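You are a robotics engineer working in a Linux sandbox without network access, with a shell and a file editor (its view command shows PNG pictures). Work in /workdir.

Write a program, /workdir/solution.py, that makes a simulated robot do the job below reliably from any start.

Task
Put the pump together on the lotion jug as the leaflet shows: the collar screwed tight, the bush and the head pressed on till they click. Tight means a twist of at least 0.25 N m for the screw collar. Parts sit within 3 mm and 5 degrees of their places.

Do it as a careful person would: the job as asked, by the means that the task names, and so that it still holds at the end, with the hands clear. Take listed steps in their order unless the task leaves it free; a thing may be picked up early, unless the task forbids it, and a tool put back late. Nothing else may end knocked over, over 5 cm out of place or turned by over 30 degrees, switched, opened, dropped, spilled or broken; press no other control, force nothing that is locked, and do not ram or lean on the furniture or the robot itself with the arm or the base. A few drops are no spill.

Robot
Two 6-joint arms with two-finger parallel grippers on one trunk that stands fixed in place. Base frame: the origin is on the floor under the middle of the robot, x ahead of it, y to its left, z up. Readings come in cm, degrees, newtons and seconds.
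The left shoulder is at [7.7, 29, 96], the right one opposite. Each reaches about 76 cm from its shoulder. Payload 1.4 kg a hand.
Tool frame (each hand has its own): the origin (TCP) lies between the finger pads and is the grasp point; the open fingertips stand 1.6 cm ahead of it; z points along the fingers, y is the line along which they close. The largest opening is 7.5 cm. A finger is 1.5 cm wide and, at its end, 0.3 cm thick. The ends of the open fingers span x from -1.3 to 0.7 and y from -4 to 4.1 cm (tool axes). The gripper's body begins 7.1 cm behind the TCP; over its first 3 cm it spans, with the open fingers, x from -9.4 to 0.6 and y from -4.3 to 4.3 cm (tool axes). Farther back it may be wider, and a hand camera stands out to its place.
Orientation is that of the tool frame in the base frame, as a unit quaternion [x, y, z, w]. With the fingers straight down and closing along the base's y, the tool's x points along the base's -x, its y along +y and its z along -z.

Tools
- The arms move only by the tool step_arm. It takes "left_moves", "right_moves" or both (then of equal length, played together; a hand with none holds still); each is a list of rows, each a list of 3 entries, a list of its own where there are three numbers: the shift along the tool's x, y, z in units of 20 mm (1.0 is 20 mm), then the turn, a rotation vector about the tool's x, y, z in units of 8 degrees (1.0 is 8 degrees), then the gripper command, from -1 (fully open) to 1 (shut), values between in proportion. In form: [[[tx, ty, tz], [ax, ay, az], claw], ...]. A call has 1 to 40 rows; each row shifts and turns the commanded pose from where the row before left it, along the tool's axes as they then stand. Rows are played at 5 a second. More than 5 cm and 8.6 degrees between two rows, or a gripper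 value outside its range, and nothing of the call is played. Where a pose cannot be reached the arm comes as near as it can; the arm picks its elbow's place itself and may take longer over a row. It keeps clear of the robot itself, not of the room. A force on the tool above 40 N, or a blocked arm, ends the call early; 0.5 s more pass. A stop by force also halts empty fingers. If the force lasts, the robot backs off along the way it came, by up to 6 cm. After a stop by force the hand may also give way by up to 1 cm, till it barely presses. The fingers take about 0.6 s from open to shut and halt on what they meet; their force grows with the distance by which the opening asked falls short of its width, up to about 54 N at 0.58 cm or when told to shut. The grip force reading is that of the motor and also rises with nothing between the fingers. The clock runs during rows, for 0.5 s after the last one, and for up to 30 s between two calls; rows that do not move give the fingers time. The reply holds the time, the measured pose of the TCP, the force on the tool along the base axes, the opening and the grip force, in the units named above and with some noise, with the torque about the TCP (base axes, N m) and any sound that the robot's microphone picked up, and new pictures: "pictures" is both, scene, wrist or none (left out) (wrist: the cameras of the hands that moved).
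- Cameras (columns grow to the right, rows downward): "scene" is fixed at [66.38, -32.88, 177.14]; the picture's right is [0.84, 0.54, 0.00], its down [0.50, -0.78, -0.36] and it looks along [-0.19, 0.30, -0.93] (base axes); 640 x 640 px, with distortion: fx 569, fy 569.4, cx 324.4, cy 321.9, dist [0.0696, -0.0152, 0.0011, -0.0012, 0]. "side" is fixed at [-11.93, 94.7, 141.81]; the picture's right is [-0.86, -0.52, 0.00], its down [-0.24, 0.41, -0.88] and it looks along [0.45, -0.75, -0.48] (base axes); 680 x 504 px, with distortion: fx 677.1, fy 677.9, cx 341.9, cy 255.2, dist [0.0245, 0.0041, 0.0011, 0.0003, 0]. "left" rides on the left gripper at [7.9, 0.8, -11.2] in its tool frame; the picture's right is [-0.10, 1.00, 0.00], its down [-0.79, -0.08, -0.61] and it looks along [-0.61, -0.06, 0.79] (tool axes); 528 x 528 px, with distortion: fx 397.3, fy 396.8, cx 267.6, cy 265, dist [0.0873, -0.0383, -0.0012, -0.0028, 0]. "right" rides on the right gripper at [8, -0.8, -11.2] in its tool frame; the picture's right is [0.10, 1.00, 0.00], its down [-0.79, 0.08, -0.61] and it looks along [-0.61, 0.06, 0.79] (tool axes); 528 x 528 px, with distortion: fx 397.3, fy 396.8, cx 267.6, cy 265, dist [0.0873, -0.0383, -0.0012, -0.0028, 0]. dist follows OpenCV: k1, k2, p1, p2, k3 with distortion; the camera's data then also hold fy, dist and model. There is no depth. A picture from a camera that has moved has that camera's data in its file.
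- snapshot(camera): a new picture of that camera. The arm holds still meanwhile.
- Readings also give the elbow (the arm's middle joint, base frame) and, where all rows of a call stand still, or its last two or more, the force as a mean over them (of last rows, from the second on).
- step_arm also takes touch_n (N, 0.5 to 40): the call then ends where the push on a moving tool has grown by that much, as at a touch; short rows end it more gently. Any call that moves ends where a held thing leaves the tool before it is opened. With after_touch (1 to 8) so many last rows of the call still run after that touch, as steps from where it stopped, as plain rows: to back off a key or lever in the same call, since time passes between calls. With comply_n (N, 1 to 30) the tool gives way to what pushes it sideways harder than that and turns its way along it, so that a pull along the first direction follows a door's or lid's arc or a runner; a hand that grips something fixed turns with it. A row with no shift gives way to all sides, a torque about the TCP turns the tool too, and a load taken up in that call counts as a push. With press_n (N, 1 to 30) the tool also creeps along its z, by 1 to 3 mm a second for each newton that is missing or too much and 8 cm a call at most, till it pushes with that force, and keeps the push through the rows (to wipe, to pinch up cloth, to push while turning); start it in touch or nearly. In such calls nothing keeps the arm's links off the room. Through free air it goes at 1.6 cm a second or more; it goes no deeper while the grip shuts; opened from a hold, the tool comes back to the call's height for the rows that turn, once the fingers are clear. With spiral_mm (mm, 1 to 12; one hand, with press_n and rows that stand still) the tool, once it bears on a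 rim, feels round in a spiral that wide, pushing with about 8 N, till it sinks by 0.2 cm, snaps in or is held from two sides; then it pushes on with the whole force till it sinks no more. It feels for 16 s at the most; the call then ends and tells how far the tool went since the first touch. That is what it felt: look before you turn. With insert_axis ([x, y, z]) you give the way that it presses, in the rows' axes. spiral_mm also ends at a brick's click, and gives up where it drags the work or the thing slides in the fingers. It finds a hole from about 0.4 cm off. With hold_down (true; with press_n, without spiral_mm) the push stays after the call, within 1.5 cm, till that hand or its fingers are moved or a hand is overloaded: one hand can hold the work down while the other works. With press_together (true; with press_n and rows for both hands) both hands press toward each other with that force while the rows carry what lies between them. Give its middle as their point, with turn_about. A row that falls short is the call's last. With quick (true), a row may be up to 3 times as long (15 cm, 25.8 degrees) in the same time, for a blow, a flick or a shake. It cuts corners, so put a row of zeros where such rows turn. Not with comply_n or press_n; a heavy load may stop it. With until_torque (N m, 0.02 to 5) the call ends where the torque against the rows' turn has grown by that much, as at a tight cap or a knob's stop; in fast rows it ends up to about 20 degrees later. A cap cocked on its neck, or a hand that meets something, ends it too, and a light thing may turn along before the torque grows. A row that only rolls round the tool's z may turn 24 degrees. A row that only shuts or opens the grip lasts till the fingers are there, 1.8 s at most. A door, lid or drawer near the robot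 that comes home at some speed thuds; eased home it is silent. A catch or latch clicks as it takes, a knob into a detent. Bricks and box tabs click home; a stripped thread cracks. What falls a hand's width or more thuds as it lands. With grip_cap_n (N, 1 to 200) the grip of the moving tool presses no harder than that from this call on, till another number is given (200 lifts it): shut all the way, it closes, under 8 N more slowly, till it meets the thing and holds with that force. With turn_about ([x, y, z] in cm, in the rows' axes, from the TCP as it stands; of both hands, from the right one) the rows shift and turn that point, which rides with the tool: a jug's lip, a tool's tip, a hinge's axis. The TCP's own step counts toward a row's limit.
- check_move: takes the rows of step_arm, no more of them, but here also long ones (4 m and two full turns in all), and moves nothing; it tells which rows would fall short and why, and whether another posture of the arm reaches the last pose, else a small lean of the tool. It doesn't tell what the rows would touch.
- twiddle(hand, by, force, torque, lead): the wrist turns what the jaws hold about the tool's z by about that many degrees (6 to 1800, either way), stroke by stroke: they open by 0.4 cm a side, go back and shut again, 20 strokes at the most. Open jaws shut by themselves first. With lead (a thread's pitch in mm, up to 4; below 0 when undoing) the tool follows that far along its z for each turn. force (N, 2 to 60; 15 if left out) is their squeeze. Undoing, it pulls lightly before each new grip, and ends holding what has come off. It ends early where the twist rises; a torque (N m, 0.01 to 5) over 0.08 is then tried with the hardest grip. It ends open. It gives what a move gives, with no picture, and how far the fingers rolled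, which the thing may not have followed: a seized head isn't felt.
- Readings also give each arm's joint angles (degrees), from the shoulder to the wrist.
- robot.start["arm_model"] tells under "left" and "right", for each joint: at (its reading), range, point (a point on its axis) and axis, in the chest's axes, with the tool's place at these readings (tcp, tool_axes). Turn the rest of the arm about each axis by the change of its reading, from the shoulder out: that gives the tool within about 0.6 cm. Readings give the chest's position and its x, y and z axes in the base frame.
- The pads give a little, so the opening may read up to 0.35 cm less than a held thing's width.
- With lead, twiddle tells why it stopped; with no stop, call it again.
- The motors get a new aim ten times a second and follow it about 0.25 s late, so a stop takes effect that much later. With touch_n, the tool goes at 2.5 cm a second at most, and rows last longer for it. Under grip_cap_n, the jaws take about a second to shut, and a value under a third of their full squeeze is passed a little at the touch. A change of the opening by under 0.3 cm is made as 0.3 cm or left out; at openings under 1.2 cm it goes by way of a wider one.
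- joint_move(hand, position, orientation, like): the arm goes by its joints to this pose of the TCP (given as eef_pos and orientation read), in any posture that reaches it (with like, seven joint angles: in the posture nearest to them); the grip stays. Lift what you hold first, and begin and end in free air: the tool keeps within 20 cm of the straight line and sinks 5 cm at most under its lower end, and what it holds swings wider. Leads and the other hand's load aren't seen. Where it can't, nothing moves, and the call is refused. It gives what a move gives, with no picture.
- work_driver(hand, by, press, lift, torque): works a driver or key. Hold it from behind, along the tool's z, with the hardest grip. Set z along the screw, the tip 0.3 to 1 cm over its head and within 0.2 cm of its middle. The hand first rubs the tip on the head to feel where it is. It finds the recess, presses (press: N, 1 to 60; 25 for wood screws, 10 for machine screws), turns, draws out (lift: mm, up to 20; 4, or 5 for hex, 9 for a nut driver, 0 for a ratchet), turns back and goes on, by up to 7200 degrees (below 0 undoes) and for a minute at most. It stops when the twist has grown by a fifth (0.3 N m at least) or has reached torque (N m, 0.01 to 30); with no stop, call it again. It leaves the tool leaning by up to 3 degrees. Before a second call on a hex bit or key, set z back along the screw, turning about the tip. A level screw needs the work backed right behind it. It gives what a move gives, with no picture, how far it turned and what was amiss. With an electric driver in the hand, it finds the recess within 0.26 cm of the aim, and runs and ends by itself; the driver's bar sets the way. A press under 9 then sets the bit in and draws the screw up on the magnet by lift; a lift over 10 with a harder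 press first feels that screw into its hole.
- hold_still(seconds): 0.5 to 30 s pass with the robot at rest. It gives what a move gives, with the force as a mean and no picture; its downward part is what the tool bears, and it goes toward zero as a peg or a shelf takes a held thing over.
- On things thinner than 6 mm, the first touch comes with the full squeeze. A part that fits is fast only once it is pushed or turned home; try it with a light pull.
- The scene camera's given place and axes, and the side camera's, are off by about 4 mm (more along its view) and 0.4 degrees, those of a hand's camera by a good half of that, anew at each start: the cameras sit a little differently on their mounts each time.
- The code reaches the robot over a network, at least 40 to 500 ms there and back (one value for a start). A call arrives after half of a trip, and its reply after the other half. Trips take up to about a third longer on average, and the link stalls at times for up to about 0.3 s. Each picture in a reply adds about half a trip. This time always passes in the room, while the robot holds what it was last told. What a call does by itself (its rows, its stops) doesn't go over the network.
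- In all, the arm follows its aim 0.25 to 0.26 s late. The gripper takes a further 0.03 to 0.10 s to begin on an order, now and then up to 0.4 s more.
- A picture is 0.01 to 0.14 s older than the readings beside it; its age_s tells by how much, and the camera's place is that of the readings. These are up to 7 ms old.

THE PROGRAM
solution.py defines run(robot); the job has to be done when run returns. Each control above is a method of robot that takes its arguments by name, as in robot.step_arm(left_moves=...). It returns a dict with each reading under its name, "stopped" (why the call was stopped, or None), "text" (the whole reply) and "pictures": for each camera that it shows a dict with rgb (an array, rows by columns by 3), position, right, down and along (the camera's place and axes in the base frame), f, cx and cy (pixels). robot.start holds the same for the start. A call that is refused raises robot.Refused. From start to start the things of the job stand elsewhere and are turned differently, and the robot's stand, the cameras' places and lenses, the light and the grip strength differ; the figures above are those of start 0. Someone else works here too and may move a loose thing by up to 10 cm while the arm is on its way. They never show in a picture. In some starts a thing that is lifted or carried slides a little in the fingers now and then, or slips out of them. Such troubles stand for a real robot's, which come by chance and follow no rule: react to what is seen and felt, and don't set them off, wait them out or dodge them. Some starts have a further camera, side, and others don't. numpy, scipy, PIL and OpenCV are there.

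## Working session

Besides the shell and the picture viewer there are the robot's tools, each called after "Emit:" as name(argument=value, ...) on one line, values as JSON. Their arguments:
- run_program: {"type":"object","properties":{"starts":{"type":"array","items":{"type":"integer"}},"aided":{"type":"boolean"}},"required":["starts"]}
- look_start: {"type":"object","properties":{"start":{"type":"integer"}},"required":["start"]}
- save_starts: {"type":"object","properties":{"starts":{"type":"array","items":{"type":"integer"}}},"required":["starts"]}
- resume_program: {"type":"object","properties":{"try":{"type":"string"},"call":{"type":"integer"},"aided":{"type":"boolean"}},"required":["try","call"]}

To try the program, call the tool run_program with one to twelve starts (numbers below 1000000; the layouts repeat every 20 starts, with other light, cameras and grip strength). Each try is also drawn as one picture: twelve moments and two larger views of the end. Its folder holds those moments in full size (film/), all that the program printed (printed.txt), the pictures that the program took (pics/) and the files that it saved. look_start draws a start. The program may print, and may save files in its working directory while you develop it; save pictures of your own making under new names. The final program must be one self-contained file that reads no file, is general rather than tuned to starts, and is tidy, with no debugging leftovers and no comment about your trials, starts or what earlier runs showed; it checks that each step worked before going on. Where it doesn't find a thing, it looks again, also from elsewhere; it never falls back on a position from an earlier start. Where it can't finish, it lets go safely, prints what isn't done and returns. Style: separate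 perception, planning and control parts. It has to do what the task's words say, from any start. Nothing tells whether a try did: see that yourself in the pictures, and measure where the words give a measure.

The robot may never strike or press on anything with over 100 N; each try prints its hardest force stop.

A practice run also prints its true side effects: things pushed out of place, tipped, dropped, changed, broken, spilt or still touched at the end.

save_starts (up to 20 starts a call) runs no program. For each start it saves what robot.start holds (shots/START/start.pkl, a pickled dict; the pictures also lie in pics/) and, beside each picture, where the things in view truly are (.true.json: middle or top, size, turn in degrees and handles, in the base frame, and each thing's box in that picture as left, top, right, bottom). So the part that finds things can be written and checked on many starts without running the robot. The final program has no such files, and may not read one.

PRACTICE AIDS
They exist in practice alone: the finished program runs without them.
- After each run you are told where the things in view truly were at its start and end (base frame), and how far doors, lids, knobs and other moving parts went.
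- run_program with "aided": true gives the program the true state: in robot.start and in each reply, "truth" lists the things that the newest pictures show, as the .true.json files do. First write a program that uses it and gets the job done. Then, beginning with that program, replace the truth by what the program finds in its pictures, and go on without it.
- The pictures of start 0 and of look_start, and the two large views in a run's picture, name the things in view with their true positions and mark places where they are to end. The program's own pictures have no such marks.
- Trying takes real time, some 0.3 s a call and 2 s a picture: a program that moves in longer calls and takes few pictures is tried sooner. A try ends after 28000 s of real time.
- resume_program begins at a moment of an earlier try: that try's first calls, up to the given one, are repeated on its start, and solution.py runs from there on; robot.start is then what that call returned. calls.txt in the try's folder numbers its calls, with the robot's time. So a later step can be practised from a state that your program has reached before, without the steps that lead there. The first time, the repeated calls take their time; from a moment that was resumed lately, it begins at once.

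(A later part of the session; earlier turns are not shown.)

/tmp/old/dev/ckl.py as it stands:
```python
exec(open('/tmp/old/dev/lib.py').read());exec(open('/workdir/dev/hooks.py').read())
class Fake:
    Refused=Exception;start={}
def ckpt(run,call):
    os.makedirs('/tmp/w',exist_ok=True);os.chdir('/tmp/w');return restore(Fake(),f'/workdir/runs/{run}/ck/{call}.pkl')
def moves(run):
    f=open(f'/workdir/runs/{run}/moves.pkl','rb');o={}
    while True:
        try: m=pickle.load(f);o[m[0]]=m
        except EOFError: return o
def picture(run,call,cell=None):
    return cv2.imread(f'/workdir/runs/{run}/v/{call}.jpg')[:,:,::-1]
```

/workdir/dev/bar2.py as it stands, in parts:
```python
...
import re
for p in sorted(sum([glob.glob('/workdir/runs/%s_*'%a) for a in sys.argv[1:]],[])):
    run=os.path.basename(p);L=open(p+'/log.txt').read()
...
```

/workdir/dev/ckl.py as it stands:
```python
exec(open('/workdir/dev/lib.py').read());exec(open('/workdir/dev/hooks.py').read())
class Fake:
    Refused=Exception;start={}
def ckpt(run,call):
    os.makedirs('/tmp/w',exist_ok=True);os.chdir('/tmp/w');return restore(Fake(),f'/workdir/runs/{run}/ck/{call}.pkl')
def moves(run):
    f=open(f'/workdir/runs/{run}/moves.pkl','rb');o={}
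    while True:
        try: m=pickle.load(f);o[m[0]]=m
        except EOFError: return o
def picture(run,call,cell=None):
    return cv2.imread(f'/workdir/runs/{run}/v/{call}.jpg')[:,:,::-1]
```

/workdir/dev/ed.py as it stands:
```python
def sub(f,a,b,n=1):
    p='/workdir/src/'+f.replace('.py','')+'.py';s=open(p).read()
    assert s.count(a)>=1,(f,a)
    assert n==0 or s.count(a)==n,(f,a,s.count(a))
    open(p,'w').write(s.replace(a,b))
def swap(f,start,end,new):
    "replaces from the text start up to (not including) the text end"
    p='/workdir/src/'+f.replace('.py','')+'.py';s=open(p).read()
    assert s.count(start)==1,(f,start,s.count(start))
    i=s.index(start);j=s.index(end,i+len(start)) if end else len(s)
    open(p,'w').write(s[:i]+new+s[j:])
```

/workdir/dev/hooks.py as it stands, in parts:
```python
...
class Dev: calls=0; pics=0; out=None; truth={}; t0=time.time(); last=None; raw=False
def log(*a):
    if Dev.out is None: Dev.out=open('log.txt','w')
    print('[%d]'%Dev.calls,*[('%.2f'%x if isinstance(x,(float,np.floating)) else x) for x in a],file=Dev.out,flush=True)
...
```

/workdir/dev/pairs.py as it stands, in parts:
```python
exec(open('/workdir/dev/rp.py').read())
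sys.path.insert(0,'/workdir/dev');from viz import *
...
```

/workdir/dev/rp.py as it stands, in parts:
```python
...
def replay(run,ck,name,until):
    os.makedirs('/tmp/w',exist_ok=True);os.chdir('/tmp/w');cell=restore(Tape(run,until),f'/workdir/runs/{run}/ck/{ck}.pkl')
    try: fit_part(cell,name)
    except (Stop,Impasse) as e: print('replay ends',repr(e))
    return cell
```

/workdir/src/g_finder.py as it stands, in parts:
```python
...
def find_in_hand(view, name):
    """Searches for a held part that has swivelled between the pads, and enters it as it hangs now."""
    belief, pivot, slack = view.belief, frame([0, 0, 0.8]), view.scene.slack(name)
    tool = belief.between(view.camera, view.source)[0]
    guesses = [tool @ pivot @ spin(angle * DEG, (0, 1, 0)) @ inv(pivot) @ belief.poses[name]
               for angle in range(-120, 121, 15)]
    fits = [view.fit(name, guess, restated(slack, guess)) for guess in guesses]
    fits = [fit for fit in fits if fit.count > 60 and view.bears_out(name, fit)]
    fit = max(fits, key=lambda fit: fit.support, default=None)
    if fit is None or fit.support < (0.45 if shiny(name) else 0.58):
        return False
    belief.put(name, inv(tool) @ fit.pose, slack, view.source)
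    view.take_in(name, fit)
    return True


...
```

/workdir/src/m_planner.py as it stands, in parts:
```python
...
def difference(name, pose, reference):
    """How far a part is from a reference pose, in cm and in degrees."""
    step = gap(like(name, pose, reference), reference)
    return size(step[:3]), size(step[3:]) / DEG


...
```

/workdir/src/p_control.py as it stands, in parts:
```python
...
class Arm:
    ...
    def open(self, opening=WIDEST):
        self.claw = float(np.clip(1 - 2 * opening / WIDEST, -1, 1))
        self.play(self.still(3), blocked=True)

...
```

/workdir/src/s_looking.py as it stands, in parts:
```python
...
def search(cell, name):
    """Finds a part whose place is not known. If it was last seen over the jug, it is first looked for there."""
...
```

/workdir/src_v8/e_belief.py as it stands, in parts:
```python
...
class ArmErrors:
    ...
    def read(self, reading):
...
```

```bash
cd /workdir && cat src/d_view.py
```

```text
# ======================================================================================
# Perception 1: pictures, and fitting a shape's outline to them
# ======================================================================================

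BINS = 8


class Picture:
    """One picture with its lens. Points are given in the camera's frame."""

    def __init__(self, data):
        self.rgb = np.ascontiguousarray(data["rgb"])
        self.focal = np.array([data["f"], data.get("fy", data["f"])], float)
        self.middle = np.array([data["cx"], data["cy"]], float)
        self.dist = np.array(data.get("dist", np.zeros(5)), float)
        self.size = np.array(self.rgb.shape[1::-1])
        axes = np.column_stack([data["right"], data["down"], data["along"]])
        self.told_pose = frame(data["position"], Rotation.from_matrix(axes).as_matrix())

    @cached_property
    def edges(self):
        return Relief.of_edges(self.rgb)

    @cached_property
    def wires(self):
        return Relief.of_wires(self.rgb)

    def project(self, points):
        xy = np.clip(points[..., :2] / np.maximum(points[..., 2:], 0.1), -1.1, 1.1)
        x, y = xy[..., 0], xy[..., 1]
        k1, k2, p1, p2, k3 = self.dist
        r2 = x * x + y * y
        radial = 1 + r2 * (k1 + r2 * (k2 + r2 * k3))
        bent = [x * radial + 2 * p1 * x * y + p2 * (r2 + 2 * x * x),
                y * radial + 2 * p2 * x * y + p1 * (r2 + 2 * y * y)]
        return np.stack(bent, -1) * self.focal + self.middle

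    def holds(self, pixels, border=2):
        return np.all((pixels >= border) & (pixels <= self.size - 1 - border), axis=-1)

    def flow(self, points, origin):
        """How the points' pixels move with a step (shift, turn about origin) of their body."""
        to_pixel = np.zeros((len(points), 2, 3))
        to_pixel[:, 0, 0] = to_pixel[:, 1, 1] = 1
        to_pixel[:, :, 2] = -points[:, :2] / points[:, 2:]
        to_pixel *= (self.focal / points[:, 2:])[:, :, None]
        return np.concatenate([to_pixel, np.cross((points - origin)[:, None], to_pixel)], 2)


def sample(image, pixels, method=cv2.INTER_LINEAR):
    pixels = np.asarray(pixels, np.float32)
    flat = pixels.reshape(-1, 2)
    rows = np.resize(flat, (len(flat) // 512 + 1, 512, 2))
    values = cv2.remap(image, rows, None, method, borderMode=cv2.BORDER_REPLICATE)
    return values.reshape(-1, *image.shape[2:])[:len(flat)].reshape(pixels.shape[:-1] + image.shape[2:])


def direction_bin(normals):
    return np.round(np.arctan2(normals[:, 1], normals[:, 0]) / np.pi * BINS).astype(int) % BINS


class Relief:
    """For each pixel, how strongly and in which direction a line passes: xx, xy and yy of a tensor."""

    def __init__(self, tensor):
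        self.tensor = np.dstack(tensor).astype(np.float32)
        self.floor = max(1.6, 1.6 * float(np.sqrt(np.median(self.tensor[::4, ::4, 0]))))
        self.nearness = {}

    @classmethod
    def of_edges(cls, rgb):
        soft = cv2.GaussianBlur(rgb.astype(np.float32), (0, 0), 0.6)
        gx, gy = (cv2.Scharr(soft, cv2.CV_32F, dx, 1 - dx, scale=1 / 32) for dx in (1, 0))
        return cls([np.einsum("ijk,ijk->ij", a, b) for a, b in ((gx, gx), (gx, gy), (gy, gy))])

    @classmethod
    def of_wires(cls, rgb):
        soft = cv2.GaussianBlur(np.sqrt(rgb[..., 0].astype(np.float32)), (0, 0), 0.9)
        xx, xy, yy = (cv2.Sobel(soft, cv2.CV_32F, dx, 2 - dx, scale=-12) for dx in (2, 1, 0))
        split = np.hypot(xx - yy, 2 * xy) + 1e-6
        power = np.maximum(xx + yy + split, 0) ** 2 / 8
        return cls([power * (1 + (xx - yy) / split), power * 2 * xy / split, power * (1 - (xx - yy) / split)])

    def peaks(self, pixels, normals, reach):
        """Offsets and worth of the clearest lines across each pixel, within reach."""
        offsets = np.arange(-reach - 1, reach + 1.01, 0.5)
        spots = (pixels[:, None, None] + normals[:, None, None] * offsets[:, None, None]
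                 + (normals @ [[0, 1], [-1, 0]])[:, None, None] * np.array([-1.5, 0, 1.5])[:, None])
        xx, xy, yy = sample(self.tensor, spots, cv2.INTER_CUBIC).mean(2).transpose(2, 0, 1)
        c, s = normals[:, :1], normals[:, 1:]
        power = c * c * xx + 2 * c * s * xy + s * s * yy
        across, lengthwise = np.sqrt(np.maximum(power, 0)), np.sqrt(np.maximum(xx + yy - power, 0))
        before, here, after = across[:, :-2], across[:, 1:-1], across[:, 2:]
        clear = np.maximum(here - 1.3 * lengthwise[:, 1:-1], 0)
        worth = np.where((here > before) & (here >= after), clear ** 2 / (clear ** 2 + (2 * self.floor) ** 2), 0)
        worth *= np.minimum(1, 0.5 + here / np.maximum(here.max(1, keepdims=True), 1e-6))
        exact = offsets[1:-1] + 0.25 * (after - before) / np.maximum(2 * here - before - after, 1e-6)
        best = np.argsort(-worth, 1)[:, :4]
        return np.take_along_axis(np.clip(exact, -99, 99), best, 1), np.take_along_axis(worth, best, 1)

    def near_line(self, blur):
        """For each of some directions, how near (0 to 255) each pixel is to a line that lies across it."""
        if not self.nearness:
            xx, xy, yy = cv2.split(cv2.blur(self.tensor, (3, 3)))
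            self.nearness[0] = []
            for angle in np.arange(BINS) * np.pi / BINS:
                c, s = np.float32(np.cos(angle)), np.float32(np.sin(angle))
                across = c * c * xx + 2 * c * s * xy + s * s * yy
                clear = np.maximum(across - 4 * (xx + yy - across), 0)
                self.nearness[0].append((255 * clear / (clear + np.float32(2.5 * self.floor) ** 2)).astype(np.uint8))
        if blur not in self.nearness:
            disc = cv2.getStructuringElement(cv2.MORPH_ELLIPSE, (2 * blur - 1,) * 2)
            self.nearness[blur] = np.array([cv2.GaussianBlur(cv2.dilate(layer, disc), (0, 0), 0.7 * blur)
                                            for layer in self.nearness[0]])
        return self.nearness[blur]


class Outline:
    """The visible edge points of a shape that stands at a pose in the camera's frame."""

    def __init__(self, picture, shape, pose, hidden=None, most=320):
        eye = inv(pose)[:3, 3]
        chosen, rim = shape.outline(eye)
        points = apply(pose, shape.edges[chosen, 0])
        seen = (points[:, 2] > 3) & picture.holds(picture.project(points))
        chosen, rim, points = chosen[seen], rim[seen], points[seen]
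        spacing = shape.spacing * picture.focal[0] / np.median(points[:, 2]) if len(points) else 1
        count = min(int(len(points) * min(1, spacing / 2)), 2 * most)
        keep = np.random.default_rng(0).permutation(len(points))[:count]
        keep = keep if shape.see_through else keep[~shape.blocks(shape.edges[chosen[keep], 0], eye)]
        unhidden = len(keep)
        keep = keep[~hidden(points[keep])] if hidden else keep
        self.share_seen, self.share_framed = len(keep) / max(unhidden, 1), seen.mean()
        keep = keep[:most]
        self.picture, self.index = picture, chosen[keep]
        self.points, self.tangents = shape.edges[self.index, 0], shape.edges[self.index, 1]
        self.rim = rim[keep]
        self.weights = np.where(self.rim, 1.0, 0.6)

    def __len__(self):
        return len(self.points)

    def seen_at(self, pose):
        """Pixels, their normals, and their flow with a step of the pose."""
        points = apply(pose, self.points)
        flow = self.picture.flow(points, pose[:3, 3])
        tangents = unit(np.einsum("nij,nj->ni", flow[:, :, :3], self.tangents @ pose[:3, :3].T))
        return self.picture.project(points), tangents @ [[0, -1], [1, 0]], flow


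def silhouette(shape, pose):
    """Points in the camera's frame whose pixels a shape covers, and points whose pixels lie just around it."""
    centre, back, step = apply(pose, shape.centre), inv(pose), (shape.radius + 0.5) / 13
    grid = np.stack(np.meshgrid(np.arange(-13, 14), np.arange(-13, 14), 0), -1).reshape(-1, 3) * step
    grid = grid @ rot_between(UP, centre).T + centre
    covered = shape.blocks(apply(back, 2 * grid), back[:3, 3])
    away = cv2.distanceTransform((~covered).astype(np.uint8).reshape(27, 27), cv2.DIST_L2, 3).ravel() * step
    return grid[covered], grid[(away > 0.2) & (away < 0.5 + step)]


@dataclass
class Fit:
    """A pose in the camera's frame, and what the picture says about steps from it."""
    pose: np.ndarray
    support: float = 0.0
    count: int = 0
    share_seen: float = 0.0
    share_framed: float = 0.0
    surprise: float = 0.0
    information: np.ndarray = None
    pull: np.ndarray = None


class Fitter:
    """Fits one shape to one picture, given a guess of its pose and that guess's covariance."""

    def __init__(self, picture, relief, shape, guess, covariance, hidden):
        self.picture, self.relief, self.shape, self.hidden = picture, relief, shape, hidden
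        self.guess, self.covariance = guess, covariance + 1e-10 * np.eye(6)

    def outline(self, pose):
        return Outline(self.picture, self.shape, pose, self.hidden)

    def best(self, tries=3):
        outline = self.outline(self.guess)
        if len(outline) < 8:
            return Fit(self.guess)
        fits = [self.settle(start, reach) for start, reach in self.starts(outline, tries)]
        return max(fits, key=lambda fit: fit.support - 0.004 * fit.surprise)

    def starts(self, outline, tries):
        """Promising poses, from a random search over what the covariance allows."""
        pixels, normals, flow = (a[:110] for a in outline.seen_at(self.guess))
        weights = outline.weights[:110] / outline.weights[:110].sum()
        root = np.linalg.cholesky(self.covariance)
        sway = np.einsum("ni,nij->nj", normals, flow) @ root
        _, sizes, modes = np.linalg.svd(sway / np.sqrt(len(sway)), full_matrices=False)
        if sizes[0] < 1.2:
            return [(self.guess, 3)]
        sizes, modes = sizes[sizes > 0.4], modes[sizes > 0.4]
        moves = (flow @ root @ modes.T).reshape(-1, len(modes)).T.astype(np.float32)
        layer, random = direction_bin(normals), np.random.default_rng(0)
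        count = int(np.clip(500 * np.prod(np.maximum(sizes / 6, 1)), 900, 8000))
        draws = np.vstack([np.zeros(len(modes)), random.normal(size=(count, len(modes))) * 1.4])
        for blur in [b for b in (8, 4, 2) if b < 0.6 * sizes[0]] + [1]:
            spots = pixels + (draws.astype(np.float32) @ moves).reshape(len(draws), -1, 2)
            spots = np.clip(spots + 0.5, 0, self.picture.size - 1).astype(np.int32)
            score = self.relief.near_line(blur)[layer, spots[..., 1], spots[..., 0]] @ weights / 255
            ranked = draws[np.argsort(0.004 * np.sum(draws ** 2, 1) - score)]
            leaders = distinct(ranked[:150], sizes, 1.5 * blur + 1, 10)
            jitter = random.normal(size=(len(leaders), 70, len(modes))) * np.minimum(0.6 * blur / sizes, 0.7)
            jitter[:, 0] = 0
            draws = (leaders[:, None] + jitter).reshape(-1, len(modes))
        return [(nudge(self.guess, root @ modes.T @ draw), 4) for draw in leaders[:tries]]

    def settle(self, pose, reach):
        """Robust least squares between the outline and the nearest clear edges."""
        stiffness = np.linalg.inv(self.covariance)
        fit = Fit(pose)
        for stage, width in enumerate((reach / 2, 1.0, 0.7)):
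            if stage < 2:
                outline = self.outline(pose)
            if len(outline) < 8:
                return fit
            pixels, normals, flow = outline.seen_at(pose)
            offsets, worth = self.relief.peaks(pixels, normals, int(np.ceil(2 * width)) + 1)
            worth = worth * self.picture.holds(pixels)[:, None]
            J = np.einsum("ni,nij->nj", normals, flow)
            rows, prior, step = np.arange(len(J)), gap(pose, self.guess), np.zeros(6)
            for _ in range(5):
                match = worth / (1 + ((offsets - (J @ step)[:, None]) / width) ** 2) ** 2
                nearest = match.argmax(1)
                weights = match[rows, nearest] * outline.weights / (1.2 * width) ** 2
                information, pull = (J.T * weights) @ J, (J.T * weights) @ offsets[rows, nearest]
                step = np.linalg.solve(information + stiffness, pull + stiffness @ prior)
            pose = nudge(pose, step)
        misses = offsets - (J @ step)[:, None]
        hits = (np.minimum(1, 1.5 * worth) * np.exp(-(misses / 1.2) ** 4)).max(1)
        off = gap(self.guess, pose)
        return Fit(pose, float(np.average(hits, weights=outline.weights)), len(outline), outline.share_seen,
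                   outline.share_framed, float(off @ stiffness @ off), information, pull - information @ step)


def distinct(ranked, scales, apart, most):
    """The first rows that lie apart from all those before them."""
    chosen, free = [], np.ones(len(ranked), bool)
    while free.any() and len(chosen) < most:
        chosen.append(ranked[free.argmax()])
        free &= np.linalg.norm((ranked - chosen[-1]) * scales, axis=1) > apart
    return np.array(chosen)
```

```bash
cd /workdir && cat src/s_looking.py src/p_control.py
```

```text
# ======================================================================================
# The job 1: looking
# ======================================================================================

def observe(cell, hand):
    """Brings the scene up to date from a hand's camera. Gives the view, and what it found to be there or gone."""
    scene, view = cell.scene, cell.look(hand)
    if hand not in scene.registered and not view.register():
        raise Setback(f"the {hand} camera does not make out the workplace")
    scene.registered.add(hand)
    seen = view.study(scene.things())
    furniture = [seen[name] for name in FURNITURE]
    if False in furniture:
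        jug = scene.pose("jug")
        find_workplace(cell.look("scene"))
        if size(gap(jug, scene.pose("jug"))[:3]) > 1.0:
            raise Setback("the jug has been moved")
        if furniture.count(False) > max(1, furniture.count(True)):
            scene.belief.distrust(hand)
            scene.registered.remove(hand)
            raise Setback(f"the {hand} camera has lost its bearings")
    for name, there in seen.items():
        if there is False and scene.is_loose(name) and find_part(view, name):
            seen[name] = True
    return view, seen


def look_at(cell, hand, point, distance, lean=10, swing=0):
    """Takes a hand's camera to where it sees the point, and enters the missing parts that it shows."""
    cell.park(other(hand))
    goal = plan_view(cell.scene, hand, point, distance, lean, swing)
    if goal is None:
        return None
    cell.arms[hand].travel(goal)
    view = observe(cell, hand)[0]
    for name in PARTS:
        if not cell.scene.knows(name):
            find_part(view, name)
    return view


def overviews(cell):
    """Views of the whole table: from the fixed cameras with the arms here or there, then from the hands."""
    for spot in PARKS:
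        for hand in HANDS:
            cell.park(hand, spot)
        for source in cell.scene.fixed_cameras:
            yield cell.look(source)
    for hand, side in zip(HANDS, SIDES):
        cell.arms[hand].go_to(frame([34, 16 * side, 112]) @ pointing(-20 * side * DEG, 0))
        yield cell.look(hand)
        cell.park(hand)


def survey(cell):
    """Finds the furniture, ties both hands' cameras to it, and looks over the boards."""
    scene = cell.scene
    for hand in HANDS:
        for spot in PARKS:
            cell.park(hand, spot)
            if cell.look(hand).calibrate():
                break
    if not any(find_workplace(view) for view in overviews(cell)):
        raise Setback("the jug, its holder, the leaflet and the boards were not all found")
    for hand, name in zip(HANDS, BOARDS):
        jug, middle = apply(scene.pose("jug"), [0, 0, -2]), scene.pose(name)[:3, 3]
        for point, distance, lean in ((jug, 26, 15), (middle + [8, 0, 0], 30, 10), (middle - [7, 0, 0], 30, 0)):
            with suppress(Setback):
                look_at(cell, hand, point, distance, lean)
    for name in PARTS:
        if not scene.knows(name):
            search_table(cell, name)


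def places_to_search(cell, name):
    """Where a part was last seen, where the fixed cameras show its colour, and then all the table."""
    scene = cell.scene
    if name in scene.lost:
        yield np.r_[scene.lost[name][:2, 3], TABLE + 1]
    for hand in HANDS:
        cell.park(hand)
    for source in scene.fixed_cameras:
        yield from likely_spots(cell.look(source), name)[:4]
    grid = table_grid((scene.front_edge() + 8, 82), (-56, 57), 16, 1.0).reshape(-1, 3)
    yield from sorted(grid, key=lambda point: (point[1] < 0, point[0], point[1]))


def nearer_hand(scene, point):
    return HANDS[int(point[1] < scene.pose("jug")[1, 3] * 0.5)]


def search_table(cell, name, swing=0):
    for point in places_to_search(cell, name):
        with suppress(Setback):
            look_at(cell, nearer_hand(cell.scene, point), point, 27, swing=swing)
        if cell.scene.knows(name):
            return True
    return False


def search_jug(cell, name):
    scene = cell.scene
    for hand in HANDS:
        with suppress(Setback):
            view = look_at(cell, hand, scene.pose("jug")[:3, 3] + 2 * UP, 18, 20)
            if view and (scene.knows(name) or see_on_jug(scene, [view], name, clear_height(scene, name))):
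                return True
    return False


def search(cell, name):
    """Finds a part whose place is not known. If it was last seen over the jug, it is first looked for there."""
    scene, off_axis = cell.scene, cell.scene.off_axis(name)
    if off_axis < 3 and search_jug(cell, name):
        return
    for swing in (0, 50, -50):
        if search_table(cell, name, swing) or search_jug(cell, name):
            return
        if off_axis < 1.2 and (PARTS[name].sunk or PARTS[name].form == "ball" and "thud" not in scene.sounds):
            return enter_seated(scene, name)        # let go over its seat and nowhere else now, it has gone in
    raise Impasse(f"the {name} is nowhere to be seen")


def see_on_jug(scene, views, name, highest, yaws=range(0, 360, 20)):
    """Looks for a part on the jug's axis, up to a height over its seat. One that has sunk out of sight is not found."""
    part, seat = PARTS[name], seat_pose(scene, name)
    if part.form == "ball":
        if not part.sunk and any(shows_at(view, name, mouth(scene, name)) for view in views):
            enter_seated(scene, name)
        return scene.knows(name)
    seats = [seat @ spin(yaw * DEG) for yaw in yaws] if part.form == "keyed" else [seat]
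    heights = {0.0, *np.arange(part.waits, highest + 0.5, 0.5)}
    if find_on_jug(views, name, [lifted(pose, height) for pose in seats for height in heights]) and part.sunk:
        if apply(scene.pose(name), part.shape.corners)[:, 2].max() < mouth(scene, name)[2] + 1.0:
            enter_seated(scene, name)
    return scene.knows(name)


def enter_seated(scene, name):
    scene.belief.put(name, inv(scene.pose("jug")) @ seat_pose(scene, name), doubts(name, 0.1, 2, rolled=True), "jug")


def take_stations(cell, hand, tools, point, opening=None):
    """Brings a hand to the first of the poses, and the other to where it sees the point, clear of all of them."""
    scene, arm = cell.scene, cell.arms[hand]
    cell.park(other(hand))
    arm.go_to(tools[0], opening)
    busy = np.vstack([bulk(scene, hand, q, arm.opening + 1) for q in arm.model.solve(np.array(tools))[0]])
    goal = plan_view(scene, other(hand), point, 17, other_bulk=busy)
    if goal is not None:
        cell.arms[other(hand)].travel(goal)
# ======================================================================================
# Control: moving an arm and working its gripper
# ======================================================================================

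PARKS = ((28, 45, 100), (12, 58, 104))      # places for the left hand; the right hand's are opposite
FIRMEST = 54.0                              # N of grip


class Setback(Exception):
    """A move or a check has failed, and the step has to be taken up afresh."""


class Impasse(Exception):
    """The job cannot go on."""


class Arm:
    """One arm. Its rows lead each joint by as much as friction holds that joint back."""

    DEAD_BAND = np.array([0.16, 0.25, 0.22, 0.45, 0.42, 0.56]) * DEG
    STIFFNESS = np.array([270, 270, 310, 12.7, 12.7, 9.0])      # N m per radian

    def __init__(self, robot, scene, hand):
        self.robot, self.scene, self.hand, self.model = robot, scene, hand, scene.arms[hand]
        self.aim, self.claw, self.gripped = self.model.q, -1.0, 0.0

    @property
    def tool(self):
        return self.scene.pose(self.hand)

    @property
    def opening(self):
        return self.scene.openings[self.hand]

    def still(self, count):
        return [[[0.0] * 3, [0.0] * 3, self.claw]] * count

    def play(self, rows, blocked=False, **options):
        for first in range(0, len(rows), 40):
            moves = {self.hand + "_moves": rows[first:first + 40]}
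            try:
                reply = self.robot.step_arm(**moves, pictures="none", **options)
            except self.robot.Refused as refusal:
                raise Setback(f"a move was refused: {refusal}") from refusal
            self.scene.note(reply)
            if "hand out of reach" in reply["text"] and not blocked:
                self.aim = self.model.q
                raise Setback("the arm has fallen short of a pose")
            if reply["stopped"]:
                break
        if reply["stopped"]:
            self.aim = self.model.q
        return reply

    def rows_to(self, aim):
        """Rows that take the aim of the joints straight to a new one."""
        chain, rows = self.model.chain, []
        whole = gap(chain.pose(self.aim), chain.pose(aim))
        count = max(size(whole[:3]) / 3.5, size(whole[3:]) / (7 * DEG))
        for following in np.linspace(self.aim, aim, int(count) + 2)[1:]:
            change, self.aim = inv(chain.pose(self.aim)) @ chain.pose(following), following
            rows.append([(change[:3, 3] / 2).tolist(), (rot_vector(change) / (8 * DEG)).tolist(), self.claw])
        return rows

    def rows(self, waypoints):
        """Rows that take the joints through the waypoints."""
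        chain, q, rows = self.model.chain, self.model.q, []
        lead = self.aim - q
        for waypoint in waypoints:
            step = np.abs(chain.jacobian(q) * (waypoint - q))
            whole = gap(chain.pose(q), chain.pose(waypoint))
            count = max(size(whole[:3]) / 2.5, size(whole[3:]) / (5 * DEG), step[3:].max() / (4 * DEG))
            for following in np.linspace(q, waypoint, int(count) + 2)[1:]:
                pull = np.minimum(1, np.abs(following - q) / (0.25 * self.DEAD_BAND))
                lead = lead + pull * (np.sign(following - q) * self.DEAD_BAND - lead)
                rows += self.rows_to(following + lead)
                q = following
        return rows

    def waypoints(self, poses):
        q, room = self.model.solve(np.array([self.tool, *poses]))
        if room[1:].min() < min(room[0], 0) - 2 * DEG:
            raise Setback("a pose is out of reach")
        return q[1:] - q[0] + self.model.q

    def line(self, goal, pace):
        """Poses along a straight line to the goal, a pace apart."""
        step = gap(self.tool, goal)
        count = int(max(size(step[:3]), 15 * size(step[3:])) / pace) + 1
        return [nudge(self.tool, step * (k + 1) / count) for k in range(count)]

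    def trace(self, poses, **options):
        """Moves through the poses, where meeting something is to be expected."""
        return self.play(self.rows(self.waypoints(poses)) + self.still(2), **options)

    def follow(self, waypoints):
        reply = self.play(self.rows(waypoints) + self.still(2))
        if reply["stopped"]:
            raise Setback(reply["stopped"])
        lead = self.aim - self.model.q - 0.3 * (waypoints[-1] - self.model.q)
        self.aim = self.model.q + np.clip(lead, -1.4 * self.DEAD_BAND, 1.4 * self.DEAD_BAND)

    def glide(self, goal, pace=0.5):
        self.follow(self.waypoints(self.line(goal, pace)))

    def back_off(self, distance=APPROACH):
        """Draws the hand back along its fingers, as far as the arm can."""
        poses = np.array([self.tool, *self.line(backed(self.tool, distance), 0.5)])
        room = self.model.solve(poses)[1]
        poses = poses[np.cumsum(room < min(room[0], 0) - DEG) == 0]
        self.follow(self.waypoints(poses))

    def lower(self, goal):
        """Goes slowly down toward the goal. Tells whether a touch has stopped it."""
        return bool(self.trace(self.line(goal, 0.2), touch_n=10)["stopped"])

    def withdraw(self):
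        """Backs off until the empty fingers, open or shut, are clear of everything."""
        room = Room(self.scene, self.hand)
        for _ in range(0 if self.scene.held_by(self.hand) else 3):
            if min(room.clearance(self.tool, width) for width in (0, self.opening)) < 1.5:
                self.back_off(3.0)

    def press_till_click(self, name, point, travel, most):
        """Goes down by the travel and presses on a point, harder each time up to a force, and then takes the push off.

        Each joint is aimed as far past its place as the push bends it, so that the push is straight down.
        """
        reply = self.trace(self.line(lifted(self.tool, -travel), 0.2))
        home, (_, points, axes) = self.aim, self.model.chain.links(self.model.q)
        give = np.sum(np.cross(point - points, -UP) * axes, 1) / 100 / self.STIFFNESS
        for force in range(6, most, 4):
            seated = name in self.scene.latched and force > 14      # a catch may take before the part is right down
            if seated or reply["stopped"] or reply[self.hand + "_force"][2] > most:
                break
            reply = self.play(self.rows_to(home + force * give) + self.still(2))
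        self.play(self.rows_to(home) + self.still(2))

    def twist(self, poses):
        """Strives for the poses from where the tool is. Gives the torque about the upright that resists."""
        torque = self.trace(poses, blocked=True)[self.hand + "_ft_torque"][2]
        log("twist", torque)  #dev
        return torque

    def relax(self):
        """Stops striving for a pose that the arm is kept from."""
        self.play(self.rows_to(self.model.q) + self.still(2), blocked=True)

    def travel(self, goal):
        """Goes to these joint angles by a free route."""
        if np.abs(goal - self.model.q).max() > 1.5 * DEG:
            self.withdraw()
            self.follow(plan_route(self.scene, self.hand, goal))

    def go_to(self, tool, opening=None):
        q, room = self.model.solve(tool)
        if room < -2 * DEG:
            raise Setback("a pose is out of reach")
        if opening is not None:
            self.withdraw()
            self.open(opening)
        self.travel(q)

    def open(self, opening=WIDEST):
        self.claw = float(np.clip(1 - 2 * opening / WIDEST, -1, 1))
        self.play(self.still(3), blocked=True)

    def shut(self, squeeze):
        self.claw = 1.0
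        self.play(self.still(6), blocked=True, grip_cap_n=squeeze)
        self.gripped = self.opening

    def grips(self, width):
        return max(width - 0.5, 0.4 * width) < self.opening < width + 0.3

    def holding(self):
        return self.claw == 1.0 and self.opening > max(self.gripped - 0.6, 0.45 * self.gripped)


class Cell:
    """The robot with its arms and cameras, and the scene as it knows it."""

    def __init__(self, robot):
        self.robot, self.scene = robot, Scene(robot.start)
        self.arms = {hand: Arm(robot, self.scene, hand) for hand in HANDS}

    def look(self, source):
        return View(self.scene, source, self.robot.snapshot(camera=source)["pictures"][source])

    def park(self, hand, spot=PARKS[0]):
        arm = self.arms[hand]
        spot = np.multiply(spot, [1, SIDES[HANDS.index(hand)], 1])
        if size(arm.tool[:3, 3] - spot) > 3:
            arm.go_to(frame(spot) @ pointing(0.45 * heading(spot - arm.model.chain.base), 10 * DEG))
```

```bash
cd /workdir && sed -n '/^class View/,$p' src/f_scene.py; cat dev/hooks.py
```

```text
class View:
    """A picture together with the scene that it shows."""

    def __init__(self, scene, source, data):
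        self.scene, self.belief, self.source, self.camera = scene, scene.belief, source, lens(source)
        self.picture, self.supports = Picture(data), {}
        if source in HANDS:
            scene.arms[source].read(self.picture.told_pose @ inv(scene.mounts[source]))

    @property
    def pose(self):
        return self.belief.pose(self.camera)

    def hider(self, without=()):
        """A test for which points (in the camera's frame) lie behind something else."""
        solids = self.scene.solids(without)
        for hand in HANDS:
            solids += self.scene.hand_solids(hand)[:2] if hand == self.source else self.scene.arm_solids(hand)
        camera = self.pose
        solids = [(shape, inv(pose) @ camera) for shape, pose in solids]

        def hidden(points):
            behind = (points[:, 1] > 0.27 * points[:, 2]) & (self.source in HANDS)
            for shape, back in solids:
                if not behind.all():
                    behind[~behind] = shape.blocks(apply(back, points[~behind]), back[:3, 3])
            return behind
        return hidden

    def sees(self, points, without=()):
        """The pixels of points in the base frame, and which of them are in plain view."""
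        points = apply(inv(self.pose), points)
        pixels = self.picture.project(points)
        seen = (points[..., 2] > 3) & self.picture.holds(pixels)
        if seen.any():
            seen[seen] = ~self.hider(without)(points[seen])
        return pixels, seen

    @cached_property
    def tints(self):
        """The picture's colours against white, which is told from the table and the boards."""
        soft = cv2.GaussianBlur(self.picture.rgb.astype(np.float32), (0, 0), 1.0)
        ground = table_grid((32, 80), (-50, 50), 2.0).reshape(-1, 3)
        ground[:, 2] = self.scene.support(ground)
        pixels, seen = self.sees(ground)
        if seen.sum() > 60 or self.source not in self.scene.whites:
            colours = np.where(ground[seen, 2:] > TABLE, BOARD_COLOUR, TABLE_COLOUR)
            whites = sample(soft, pixels[seen]) / colours if seen.any() else soft.reshape(-1, 3) + 1
            self.scene.whites[self.source] = np.median(whites / whites[:, 1:2], 0) * np.percentile(whites[:, 1], 65)
        red, green, blue = cv2.split(np.log(soft / self.scene.whites[self.source].astype(np.float32) + 0.06))
        return np.dstack([red - green, blue - green, (red + green + blue) / 3])

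    def likeness(self, name, pixels):
        """How well the colours at these pixels suit a thing, from 0 to 1."""
        tints = sample(self.tints, pixels)
        low, high = np.array(PAINTS[PAINTED[name]]).T
        softness = np.array([0.022, 0.022, 0.12]) * (1 + np.maximum(-0.7 - tints[..., 2:], 0) * [2.5, 2.5, 0])
        return np.exp(-0.5 * np.sum(((tints - np.clip(tints, low, high)) / softness) ** 2, -1))

    def colour_shares(self, name, pose):
        """How much of what is seen inside a thing's outline, and just around it, has that thing's colour."""
        hidden, shares = self.hider([name]), []
        for points in silhouette(SHAPES[name], pose):
            pixels = self.picture.project(points)
            pixels = pixels[self.picture.holds(pixels) & ~hidden(points)]
            shares.append(float(self.likeness(name, pixels).mean()) if len(pixels) > 4 else 0.5)
        return shares

    def relief(self, name):
        return self.picture.wires if name == "spring" else self.picture.edges

    def fit(self, name, guess=None, covariance=None):
        if guess is None:
            guess, covariance = self.belief.between(self.camera, name)[0], self.belief.doubt(self.camera, name)
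        return Fitter(self.picture, self.relief(name), SHAPES[name], guess, covariance, self.hider([name])).best()

    def take_in(self, name, fit):
        distance, pixel = np.linalg.norm(fit.pose[:3, 3]), fit.pose[2, 3] / self.picture.focal[0]
        radius = min(SHAPES[name].radius, 0.25 * distance)
        nuisance = spread(0.005 + 0.08 * abs(pixel), 0.2 * abs(pixel) / radius / DEG)
        nuisance[:3, :3] += np.outer(fit.pose[:3, 3], fit.pose[:3, 3]) * (0.2 * pixel / radius) ** 2
        if self.source not in HANDS:
            nuisance += spread((0.35, 0.35, 2), 0.6)
        self.belief.absorb(self.camera, name, fit, nuisance)

    def bears_out(self, name, fit):
        """Whether a fit is a true sight of the thing."""
        held = self.belief.parents.get(name) in HANDS
        beyond_doubt = name not in PARTS or fit.support > (0.55 if held else 0.68) and fit.count > 100
        return (fit.support > (0.4 if shiny(name) else 0.47) and fit.surprise < 24 and fit.count >= 14
                and (beyond_doubt or self.colour_shares(name, fit.pose)[0] > 0.25))

    def measure(self, name):
        """Refines a known thing's pose. Gives True if it is there, False if not, None if one cannot tell."""
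        guess, doubt = self.belief.between(self.camera, name)[0], self.belief.doubt(self.camera, name)
        if name in PARTS and (size(guess[:3, 3]) > FARTHEST or PARTS[name].sunk and name in self.scene.assembly()):
            return None
        fit, slack = self.fit(name, guess, doubt), self.scene.slack(name)
        if fit.count < 14 or fit.share_seen < 0.2:
            return None
        seen = self.bears_out(name, fit)
        onlooker = name == self.scene.held_by(other(self.source))
        if slack is not None and not onlooker and (not seen or fit.support < 0.6):
            again = self.fit(name, guess, doubt + restated(slack, guess))
            if again.support > max(0.55, fit.support + 0.12) and self.bears_out(name, again):
                self.belief.loosen(name, slack)
                fit, seen = again, True
        self.supports[name] = fit.support * seen
        if seen:
            self.take_in(name, fit)
            return True
        gone = fit.count > 60 and fit.support < 0.35 if name in FURNITURE else self.colour_shares(name, guess)[0] < 0.2
        return False if gone and fit.share_seen > 0.5 else None

    def study(self, names):
        return {name: self.measure(name) for name in names if self.scene.knows(name)}

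    def register(self):
        """Finds where the camera is while its arm's errors are unknown: most of the furniture has to agree."""
        before = self.belief.saved()
        fits = {name: self.fit(name) for name in FURNITURE}
        for first in sorted(fits, key=lambda name: -fits[name].support * min(fits[name].count, 200)):
            seen = list(self.study(dict.fromkeys([first, *FURNITURE])).values())
            if seen.count(True) >= 2 + 2 * seen.count(False):
                return True
            self.belief.restore(before)
        return False

    def calibrate(self):
        """Finds from the empty fingers how the hand's camera sits on its mount."""
        half = self.scene.openings[self.source] / 2
        fingers = Shape([Hull(solid.corners() + [0, side * half, 0])
                         for shape, side in zip(FINGERS, SIDES) for solid in shape.solids], 0.1, 3.0)
        fingers.creased[:] = False
        guess, doubt = self.belief.between(self.camera, self.source)[0], self.belief.doubt(self.camera, self.source)
        fit = Fitter(self.picture, self.picture.edges, fingers, guess, doubt,
                     lambda points: points[:, 1] > 0.25 * points[:, 2]).best()
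        if fit.support > 0.4:
            self.belief.absorb(self.camera, self.source, fit, spread(0.015, 0.08))
        return fit.support > 0.4
# development hooks: logging, overlay pictures, checkpoints, truth
exec(open('/workdir/dev/truthy.py').read())
import traceback
class Dev: calls=0; pics=0; out=None; truth={}; t0=time.time(); last=None; raw=False
def log(*a):
    if Dev.out is None: Dev.out=open('log.txt','w')
    print('[%d]'%Dev.calls,*[('%.2f'%x if isinstance(x,(float,np.floating)) else x) for x in a],file=Dev.out,flush=True)
def describe(t):
    if t.hand is None: return 'NONE'
    f=lambda T:'-' if T is None else '%.0f/%.0f'%(heading(np.cross(T[:3,1],UP))/DEG,np.arccos(-T[2,2])/DEG)
    return '%s %s %.1f %s>%s h%.1f w%.1f'%(type(t.target).__name__,t.hand[0],t.cost,f(t.take.tool),f(t.leave.tool),t.leave.height,t.hold.width)
def note_truth(r):
    t=r.get('truth')
    if t is None: return
    for x in (t['things'] if isinstance(t,dict) else t):
        n=short(x)
        if n: Dev.truth[n]=dict(x,call=Dev.calls)
class Proxy:
    def __init__(s,robot): s.r=robot;s.start=robot.start;s.Refused=robot.Refused;s.f=open('replies.txt','w');note_truth(robot.start)
    def __getattr__(s,k):
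        if k.startswith('__'): raise AttributeError(k)
        fn=getattr(s.r,k)
        def call(**kw):
            r=fn(**kw);Dev.calls+=1;note_truth(r)
            if k!='snapshot':
                Dev.last=r
                print('[%d]'%Dev.calls,k,{a:(len(b) if a.endswith('moves') else b) for a,b in kw.items()},r['text'].replace('\n',' | '),file=s.f,flush=True)
                if r.get('stopped'): log('STOPPED',r['stopped'])
                for key in r:
                    if 'sound' in key or 'hear' in key: log('SOUND',r[key])
            return r
        return call
_fit=View.fit
def _dev_fit(self,name,guess=None,covariance=None):
    f=_fit(self,name,guess,covariance)
    self.fits.append((name,f))
    return f
View.fit=_dev_fit
_init=View.__init__
def _dev_init(self,scene,source,data):
    _init(self,scene,source,data);self.fits=[];self.call=Dev.calls
View.__init__=_dev_init
_study=View.study
def _dev_study(self,names):
    self.fits=[];r=_study(self,names);dots_={};txt=[]
    for n,f in self.fits:
        if f.count<8: continue
        txt.append('%s%s %.2f/%.0f/%d'%(n,'' if r.get(n) else ('?' if r.get(n) is None else '!'),f.support,f.surprise,f.count))
        o=Outline(self.picture,SHAPES[n],f.pose,self.hider([n]));dots_[n]=(r.get(n),o.seen_at(f.pose)[0].astype('f4')) if len(o) else (None,np.zeros((0,2)))
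    log('  look',self.source,', '.join(txt))
    os.makedirs('v',exist_ok=True);pickle.dump((self.source,dots_),open('v/%d.pkl'%self.call,'wb'))
    cv2.imwrite('v/%d.jpg'%self.call,self.picture.rgb[:,:,::-1],[1,95])
    return r
View.study=_dev_study
def truth_report(cell,names):
    for n in names:
        t=Dev.truth.get(n)
        if t and cell.scene.knows(n): log('   TRUTH',n,t['centre'],'tilt',t['tilt'],'yaw',t['yaw'],'@',t['call'],'belief-true',true_point(n,cell.scene.pose(n))-t['centre'])
def checkpoint(cell,tag):
    b=cell.scene.belief
    st=dict(calls=Dev.calls,scene={k:v for k,v in cell.scene.__dict__.items() if k not in('belief','arms')},poses=b.poses,parents=b.parents,slots=b.slots,cov=b.covariance,
            arms={h:(a.values,a.reading) for h,a in b.arms.items()},ctl={h:(a.aim,a.claw,a.gripped) for h,a in cell.arms.items()},truth=Dev.truth,start=Dev.start,tag=tag)
    os.makedirs('ck',exist_ok=True);pickle.dump(st,open('ck/%d.pkl'%Dev.calls,'wb'));log('CHECKPOINT',tag,Dev.calls,'real %.0f cpu %.0f'%(time.time()-Dev.t0,time.process_time()))
def restore(robot,path):
    st=pickle.load(open(path,'rb'));Dev.start=st['start'];px=Proxy(robot);px.start=st['start'];cell=Cell(px);b=cell.scene.belief
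    cell.scene.__dict__.update(st['scene']);b.poses,b.parents,b.slots,b.covariance=st['poses'],st['parents'],st['slots'],st['cov']
    for h in HANDS:
        b.arms[h].values=st['arms'][h][0];b.arms[h].read(st['arms'][h][1]);cell.arms[h].aim,cell.arms[h].claw,cell.arms[h].gripped=st['ctl'][h]
    if 'latched' not in st['scene']: cell.scene.latched={'bush'}&set(cell.scene.assembly()) if 'pop' not in cell.scene.sounds else set()
    Dev.calls=st['calls'];Dev.truth=st['truth'];return cell
def begin(robot):
    Dev.start={k:v for k,v in robot.start.items() if k!='truth'};return Cell(Proxy(robot))
_rows=Arm.rows
def _dev_rows(self,w):
    self.dev_goal=(self.model.q.copy(),np.array(w[-1]),self.aim.copy());return _rows(self,w)
Arm.rows=_dev_rows
_play=Arm.play
def _dev_play(self,rows,**o):
    g=self.__dict__.pop('dev_goal',None);r=_play(self,rows,**o)
    if g is not None:
        c=self.model.chain;e=gap(c.pose(g[1]),c.pose(self.model.q))
        if Dev.raw: log('  move',self.hand[0],len(rows),'dq',(g[1]-g[0])/DEG,'err',(self.model.q-g[1])/DEG,'xyz',e[:3],'F',np.array(r[self.hand+'_force']))
        with open('moves.pkl','ab') as f: pickle.dump((Dev.calls,self.hand,g,self.aim.copy(),self.model.q.copy(),rows,o,r['stopped']),f)
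    return r
Arm.play=_dev_play

import builtins
def dev_run(robot,ck=None,first=None,last=None):
    if ck and robot.start['time']>0:
        def far(c):
            st=pickle.load(open('/workdir/runs/%s/ck/%s.pkl'%tuple(c.split(':')[:2]),'rb'))
            return sum(size(st['arms'][h][1][:3,3]-robot.start[h+'_eef_pos']) for h in HANDS)
        c=min(ck.split(','),key=far).split(':');ck='/workdir/runs/%s/ck/%s.pkl'%tuple(c[:2]);first=c[2].replace('_',' ');last=c[3].replace('_',' ') if len(c)>3 else last
    else: ck=None
    cell=restore(robot,ck) if ck else begin(robot);names=list(PARTS);left=names[names.index(first) if first else 0:names.index(last)+1 if last else None]
    try:
        try:
            if not ck: survey(cell);log('KNOWN',[n for n in PARTS if cell.scene.knows(n)]);truth_report(cell,list(PARTS));checkpoint(cell,'survey')
            for n in list(left):
                fit_part(cell,n);left.remove(n);truth_report(cell,[n]);checkpoint(cell,n)
        except (Setback,Impasse) as e: log('GIVE UP',e)
        stand_down(cell)
    except Exception: log('CRASH',traceback.format_exc())
    log('END',left or 'DONE','real %.0f cpu %.0f'%(time.time()-Dev.t0,time.process_time()),'sim',Dev.last['time'])
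_find_part=find_part
def find_part(view,name,**k):
    n=len(view.fits);r=_find_part(view,name,**k);del view.fits[n:]
    if r: log('  found',name,view.scene.pose(name)[:3,3],'tilt %.0f'%(tilt(view.scene.pose(name))/DEG),'support %.2f'%view.supports.get(name,0))
    return r
_find_on_jug=find_on_jug
def find_on_jug(views,name,poses):
    for v in views: v.fits=[]
    r=_find_on_jug(views,name,poses)
    log('  on jug',name,r,[' '.join('%.2f/%d'%(f.support,f.count) for n,f in v.fits[:min(len(poses),12)]) for v in views]);return r
for _n in ('take','put_on','set_down','press_home','screw_tight','search'):
    def _w(f,_n=_n):
        def g(cell,name,*a):
            checkpoint(cell,'before %s %s'%(_n,name));return f(cell,name,*a)
        return g
    globals()[_n]=_w(globals()[_n])
```

```bash
cd /workdir && export OMP_NUM_THREADS=1 && cat > /tmp/e5.py <<'E'
exec(open('/workdir/dev/ed.py').read())
sub('g_finder','''               for angle in range(-120, 121, 15)]''','''               for angle in range(-120, 121, 15) if angle]''')
E
cat > /tmp/t8.py <<'E'
exec(open('/workdir/dev/rp.py').read())
_f=find_in_hand
def find_in_hand(view,name):
    before=view.belief.poses[name].copy();n=len(view.fits)
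    r=_f(view,name);print('   in hand?',RUN,name,Dev.calls,r,difference(name,view.belief.poses[name],before),'best',max([(round(f.support,2),f.count) for _,f in view.fits[n:] if f.count>60],default=None),flush=True);return r
for RUN in sorted(os.path.basename(p) for p in glob.glob('/workdir/runs/%s_*'%sys.argv[1])):
    L=open(f'/workdir/runs/{RUN}/log.txt').read().splitlines()
    cks=[(i,re.search(r'CHECKPOINT (.*) (\d+) real',l)) for i,l in enumerate(L) if 'CHECKPOINT' in l]
    for (i,m),(j,m2) in zip(cks,cks[1:]):
        w=m[1].split(' ',2)
        if w[0]=='before' and w[1] in('put_on','take') and 'ball' not in w[2]:
            name=w[2];hand={'l':'left','r':'right'}[L[i-1].split('On')[1].split()[1]]
            sus=[l for l in L[i:j] if 'look '+hand in l and not re.search(name+r' \d',l)]
            if w[1]=='put_on': sus=sus[:-1]
            if sus:
                try: replay(RUN,int(m[2]),name,int(m2[2]))
                except Exception as e: print('EXC',RUN,name,repr(e)[:80])
E
(timeout 560 python /tmp/t8.py 047 > /tmp/o1.txt 2>&1 &) ; timeout 560 python /tmp/t8.py 045 > /tmp/o2.txt 2>&1; sleep 5; grep -v 'replay ends' /tmp/o1.txt /tmp/o2.txt; grep -c 'replay ends' /tmp/o1.txt /tmp/o2.txt
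```

```text
/tmp/o1.txt:clip: the clip does not lie as it seemed to
/tmp/o1.txt:   in hand? 047_start358 clip 386 False (0.0, 0.0) best (0.39, 320)
/tmp/o1.txt:clip: the clip does not lie as it seemed to
/tmp/o1.txt:   in hand? 047_start358 clip 457 False (0.0, 0.0) best (0.53, 174)
/tmp/o2.txt:barrel: the barrel does not lie as it seemed to
/tmp/o2.txt:clip: the clip does not lie as it seemed to
/tmp/o2.txt:spring: the spring does not lie as it seemed to
/tmp/o2.txt:spring: the spring does not lie as it seemed to
/tmp/o2.txt:clip: the clip does not lie as it seemed to
/tmp/o2.txt:clip: the clip is not where it was
/tmp/o1.txt:3
/tmp/o2.txt:12
```

```bash
cd /workdir && rm -rf src_v9 && cp -r src src_v9 && cat build.py && python build.py && wc solution.py && awk 'length>120' solution.py | head; grep -n '#dev\|log(\|describe' solution.py; python -m pyflakes solution.py 2>&1 | head; cat src/_head.py; python -c "
import time;t=time.time()
import solution;print(time.time()-t)"
```

```text
# usage: build.py            -> the final program
#        build.py dev [args of dev_run]   -> with logging hooks
import glob,sys
parts=[open(f).read().strip('\n') for f in ['/workdir/src/_head.py']+sorted(glob.glob('/workdir/src/[a-z]_*.py'))]
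text='\n\n\n'.join(parts)+'\n'
if sys.argv[1:2]==['dev']:
    hooks=open('/workdir/dev/hooks.py').read()
    text+="\nimport glob,pickle,json,sys,time,os\nnp.set_printoptions(precision=2,suppress=True,linewidth=200)\n"+hooks
    text+="\ndef run(robot):\n    dev_run(robot%s)\n"%''.join(','+a for a in sys.argv[2:])
else:
    text=''.join(l for l in text.splitlines(True) if not l.rstrip().endswith('#dev'))
compile(text,'solution.py','exec');open('/workdir/solution.py','w').write(text);print(len(text.splitlines()),'lines')
2876 lines
  2876  16531 137564 solution.py
1249:        red, green, blue = cv2.split(np.log(soft / self.scene.whites[self.source].astype(np.float32) + 0.06))
python3.13: No module named pyflakes
"""Puts the pump together on the lotion jug, in the order that the leaflet shows.

Geometry    models of the parts, the furniture and the arms
Perception  fits those models to pictures; one filter holds all poses, and the errors of arms and cameras
Planning    chooses grasps, places to regrasp, viewpoints and routes
Control     turns joint paths into rows, and works the grippers
The job     takes each part to its seat, checks it there, and takes a failed step up afresh
"""

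from contextlib import suppress
from dataclasses import dataclass
from functools import cache, cached_property
from itertools import product

import cv2
import numpy as np
from scipy.spatial import ConvexHull
from scipy.spatial.transform import Rotation
0.6957101821899414
```

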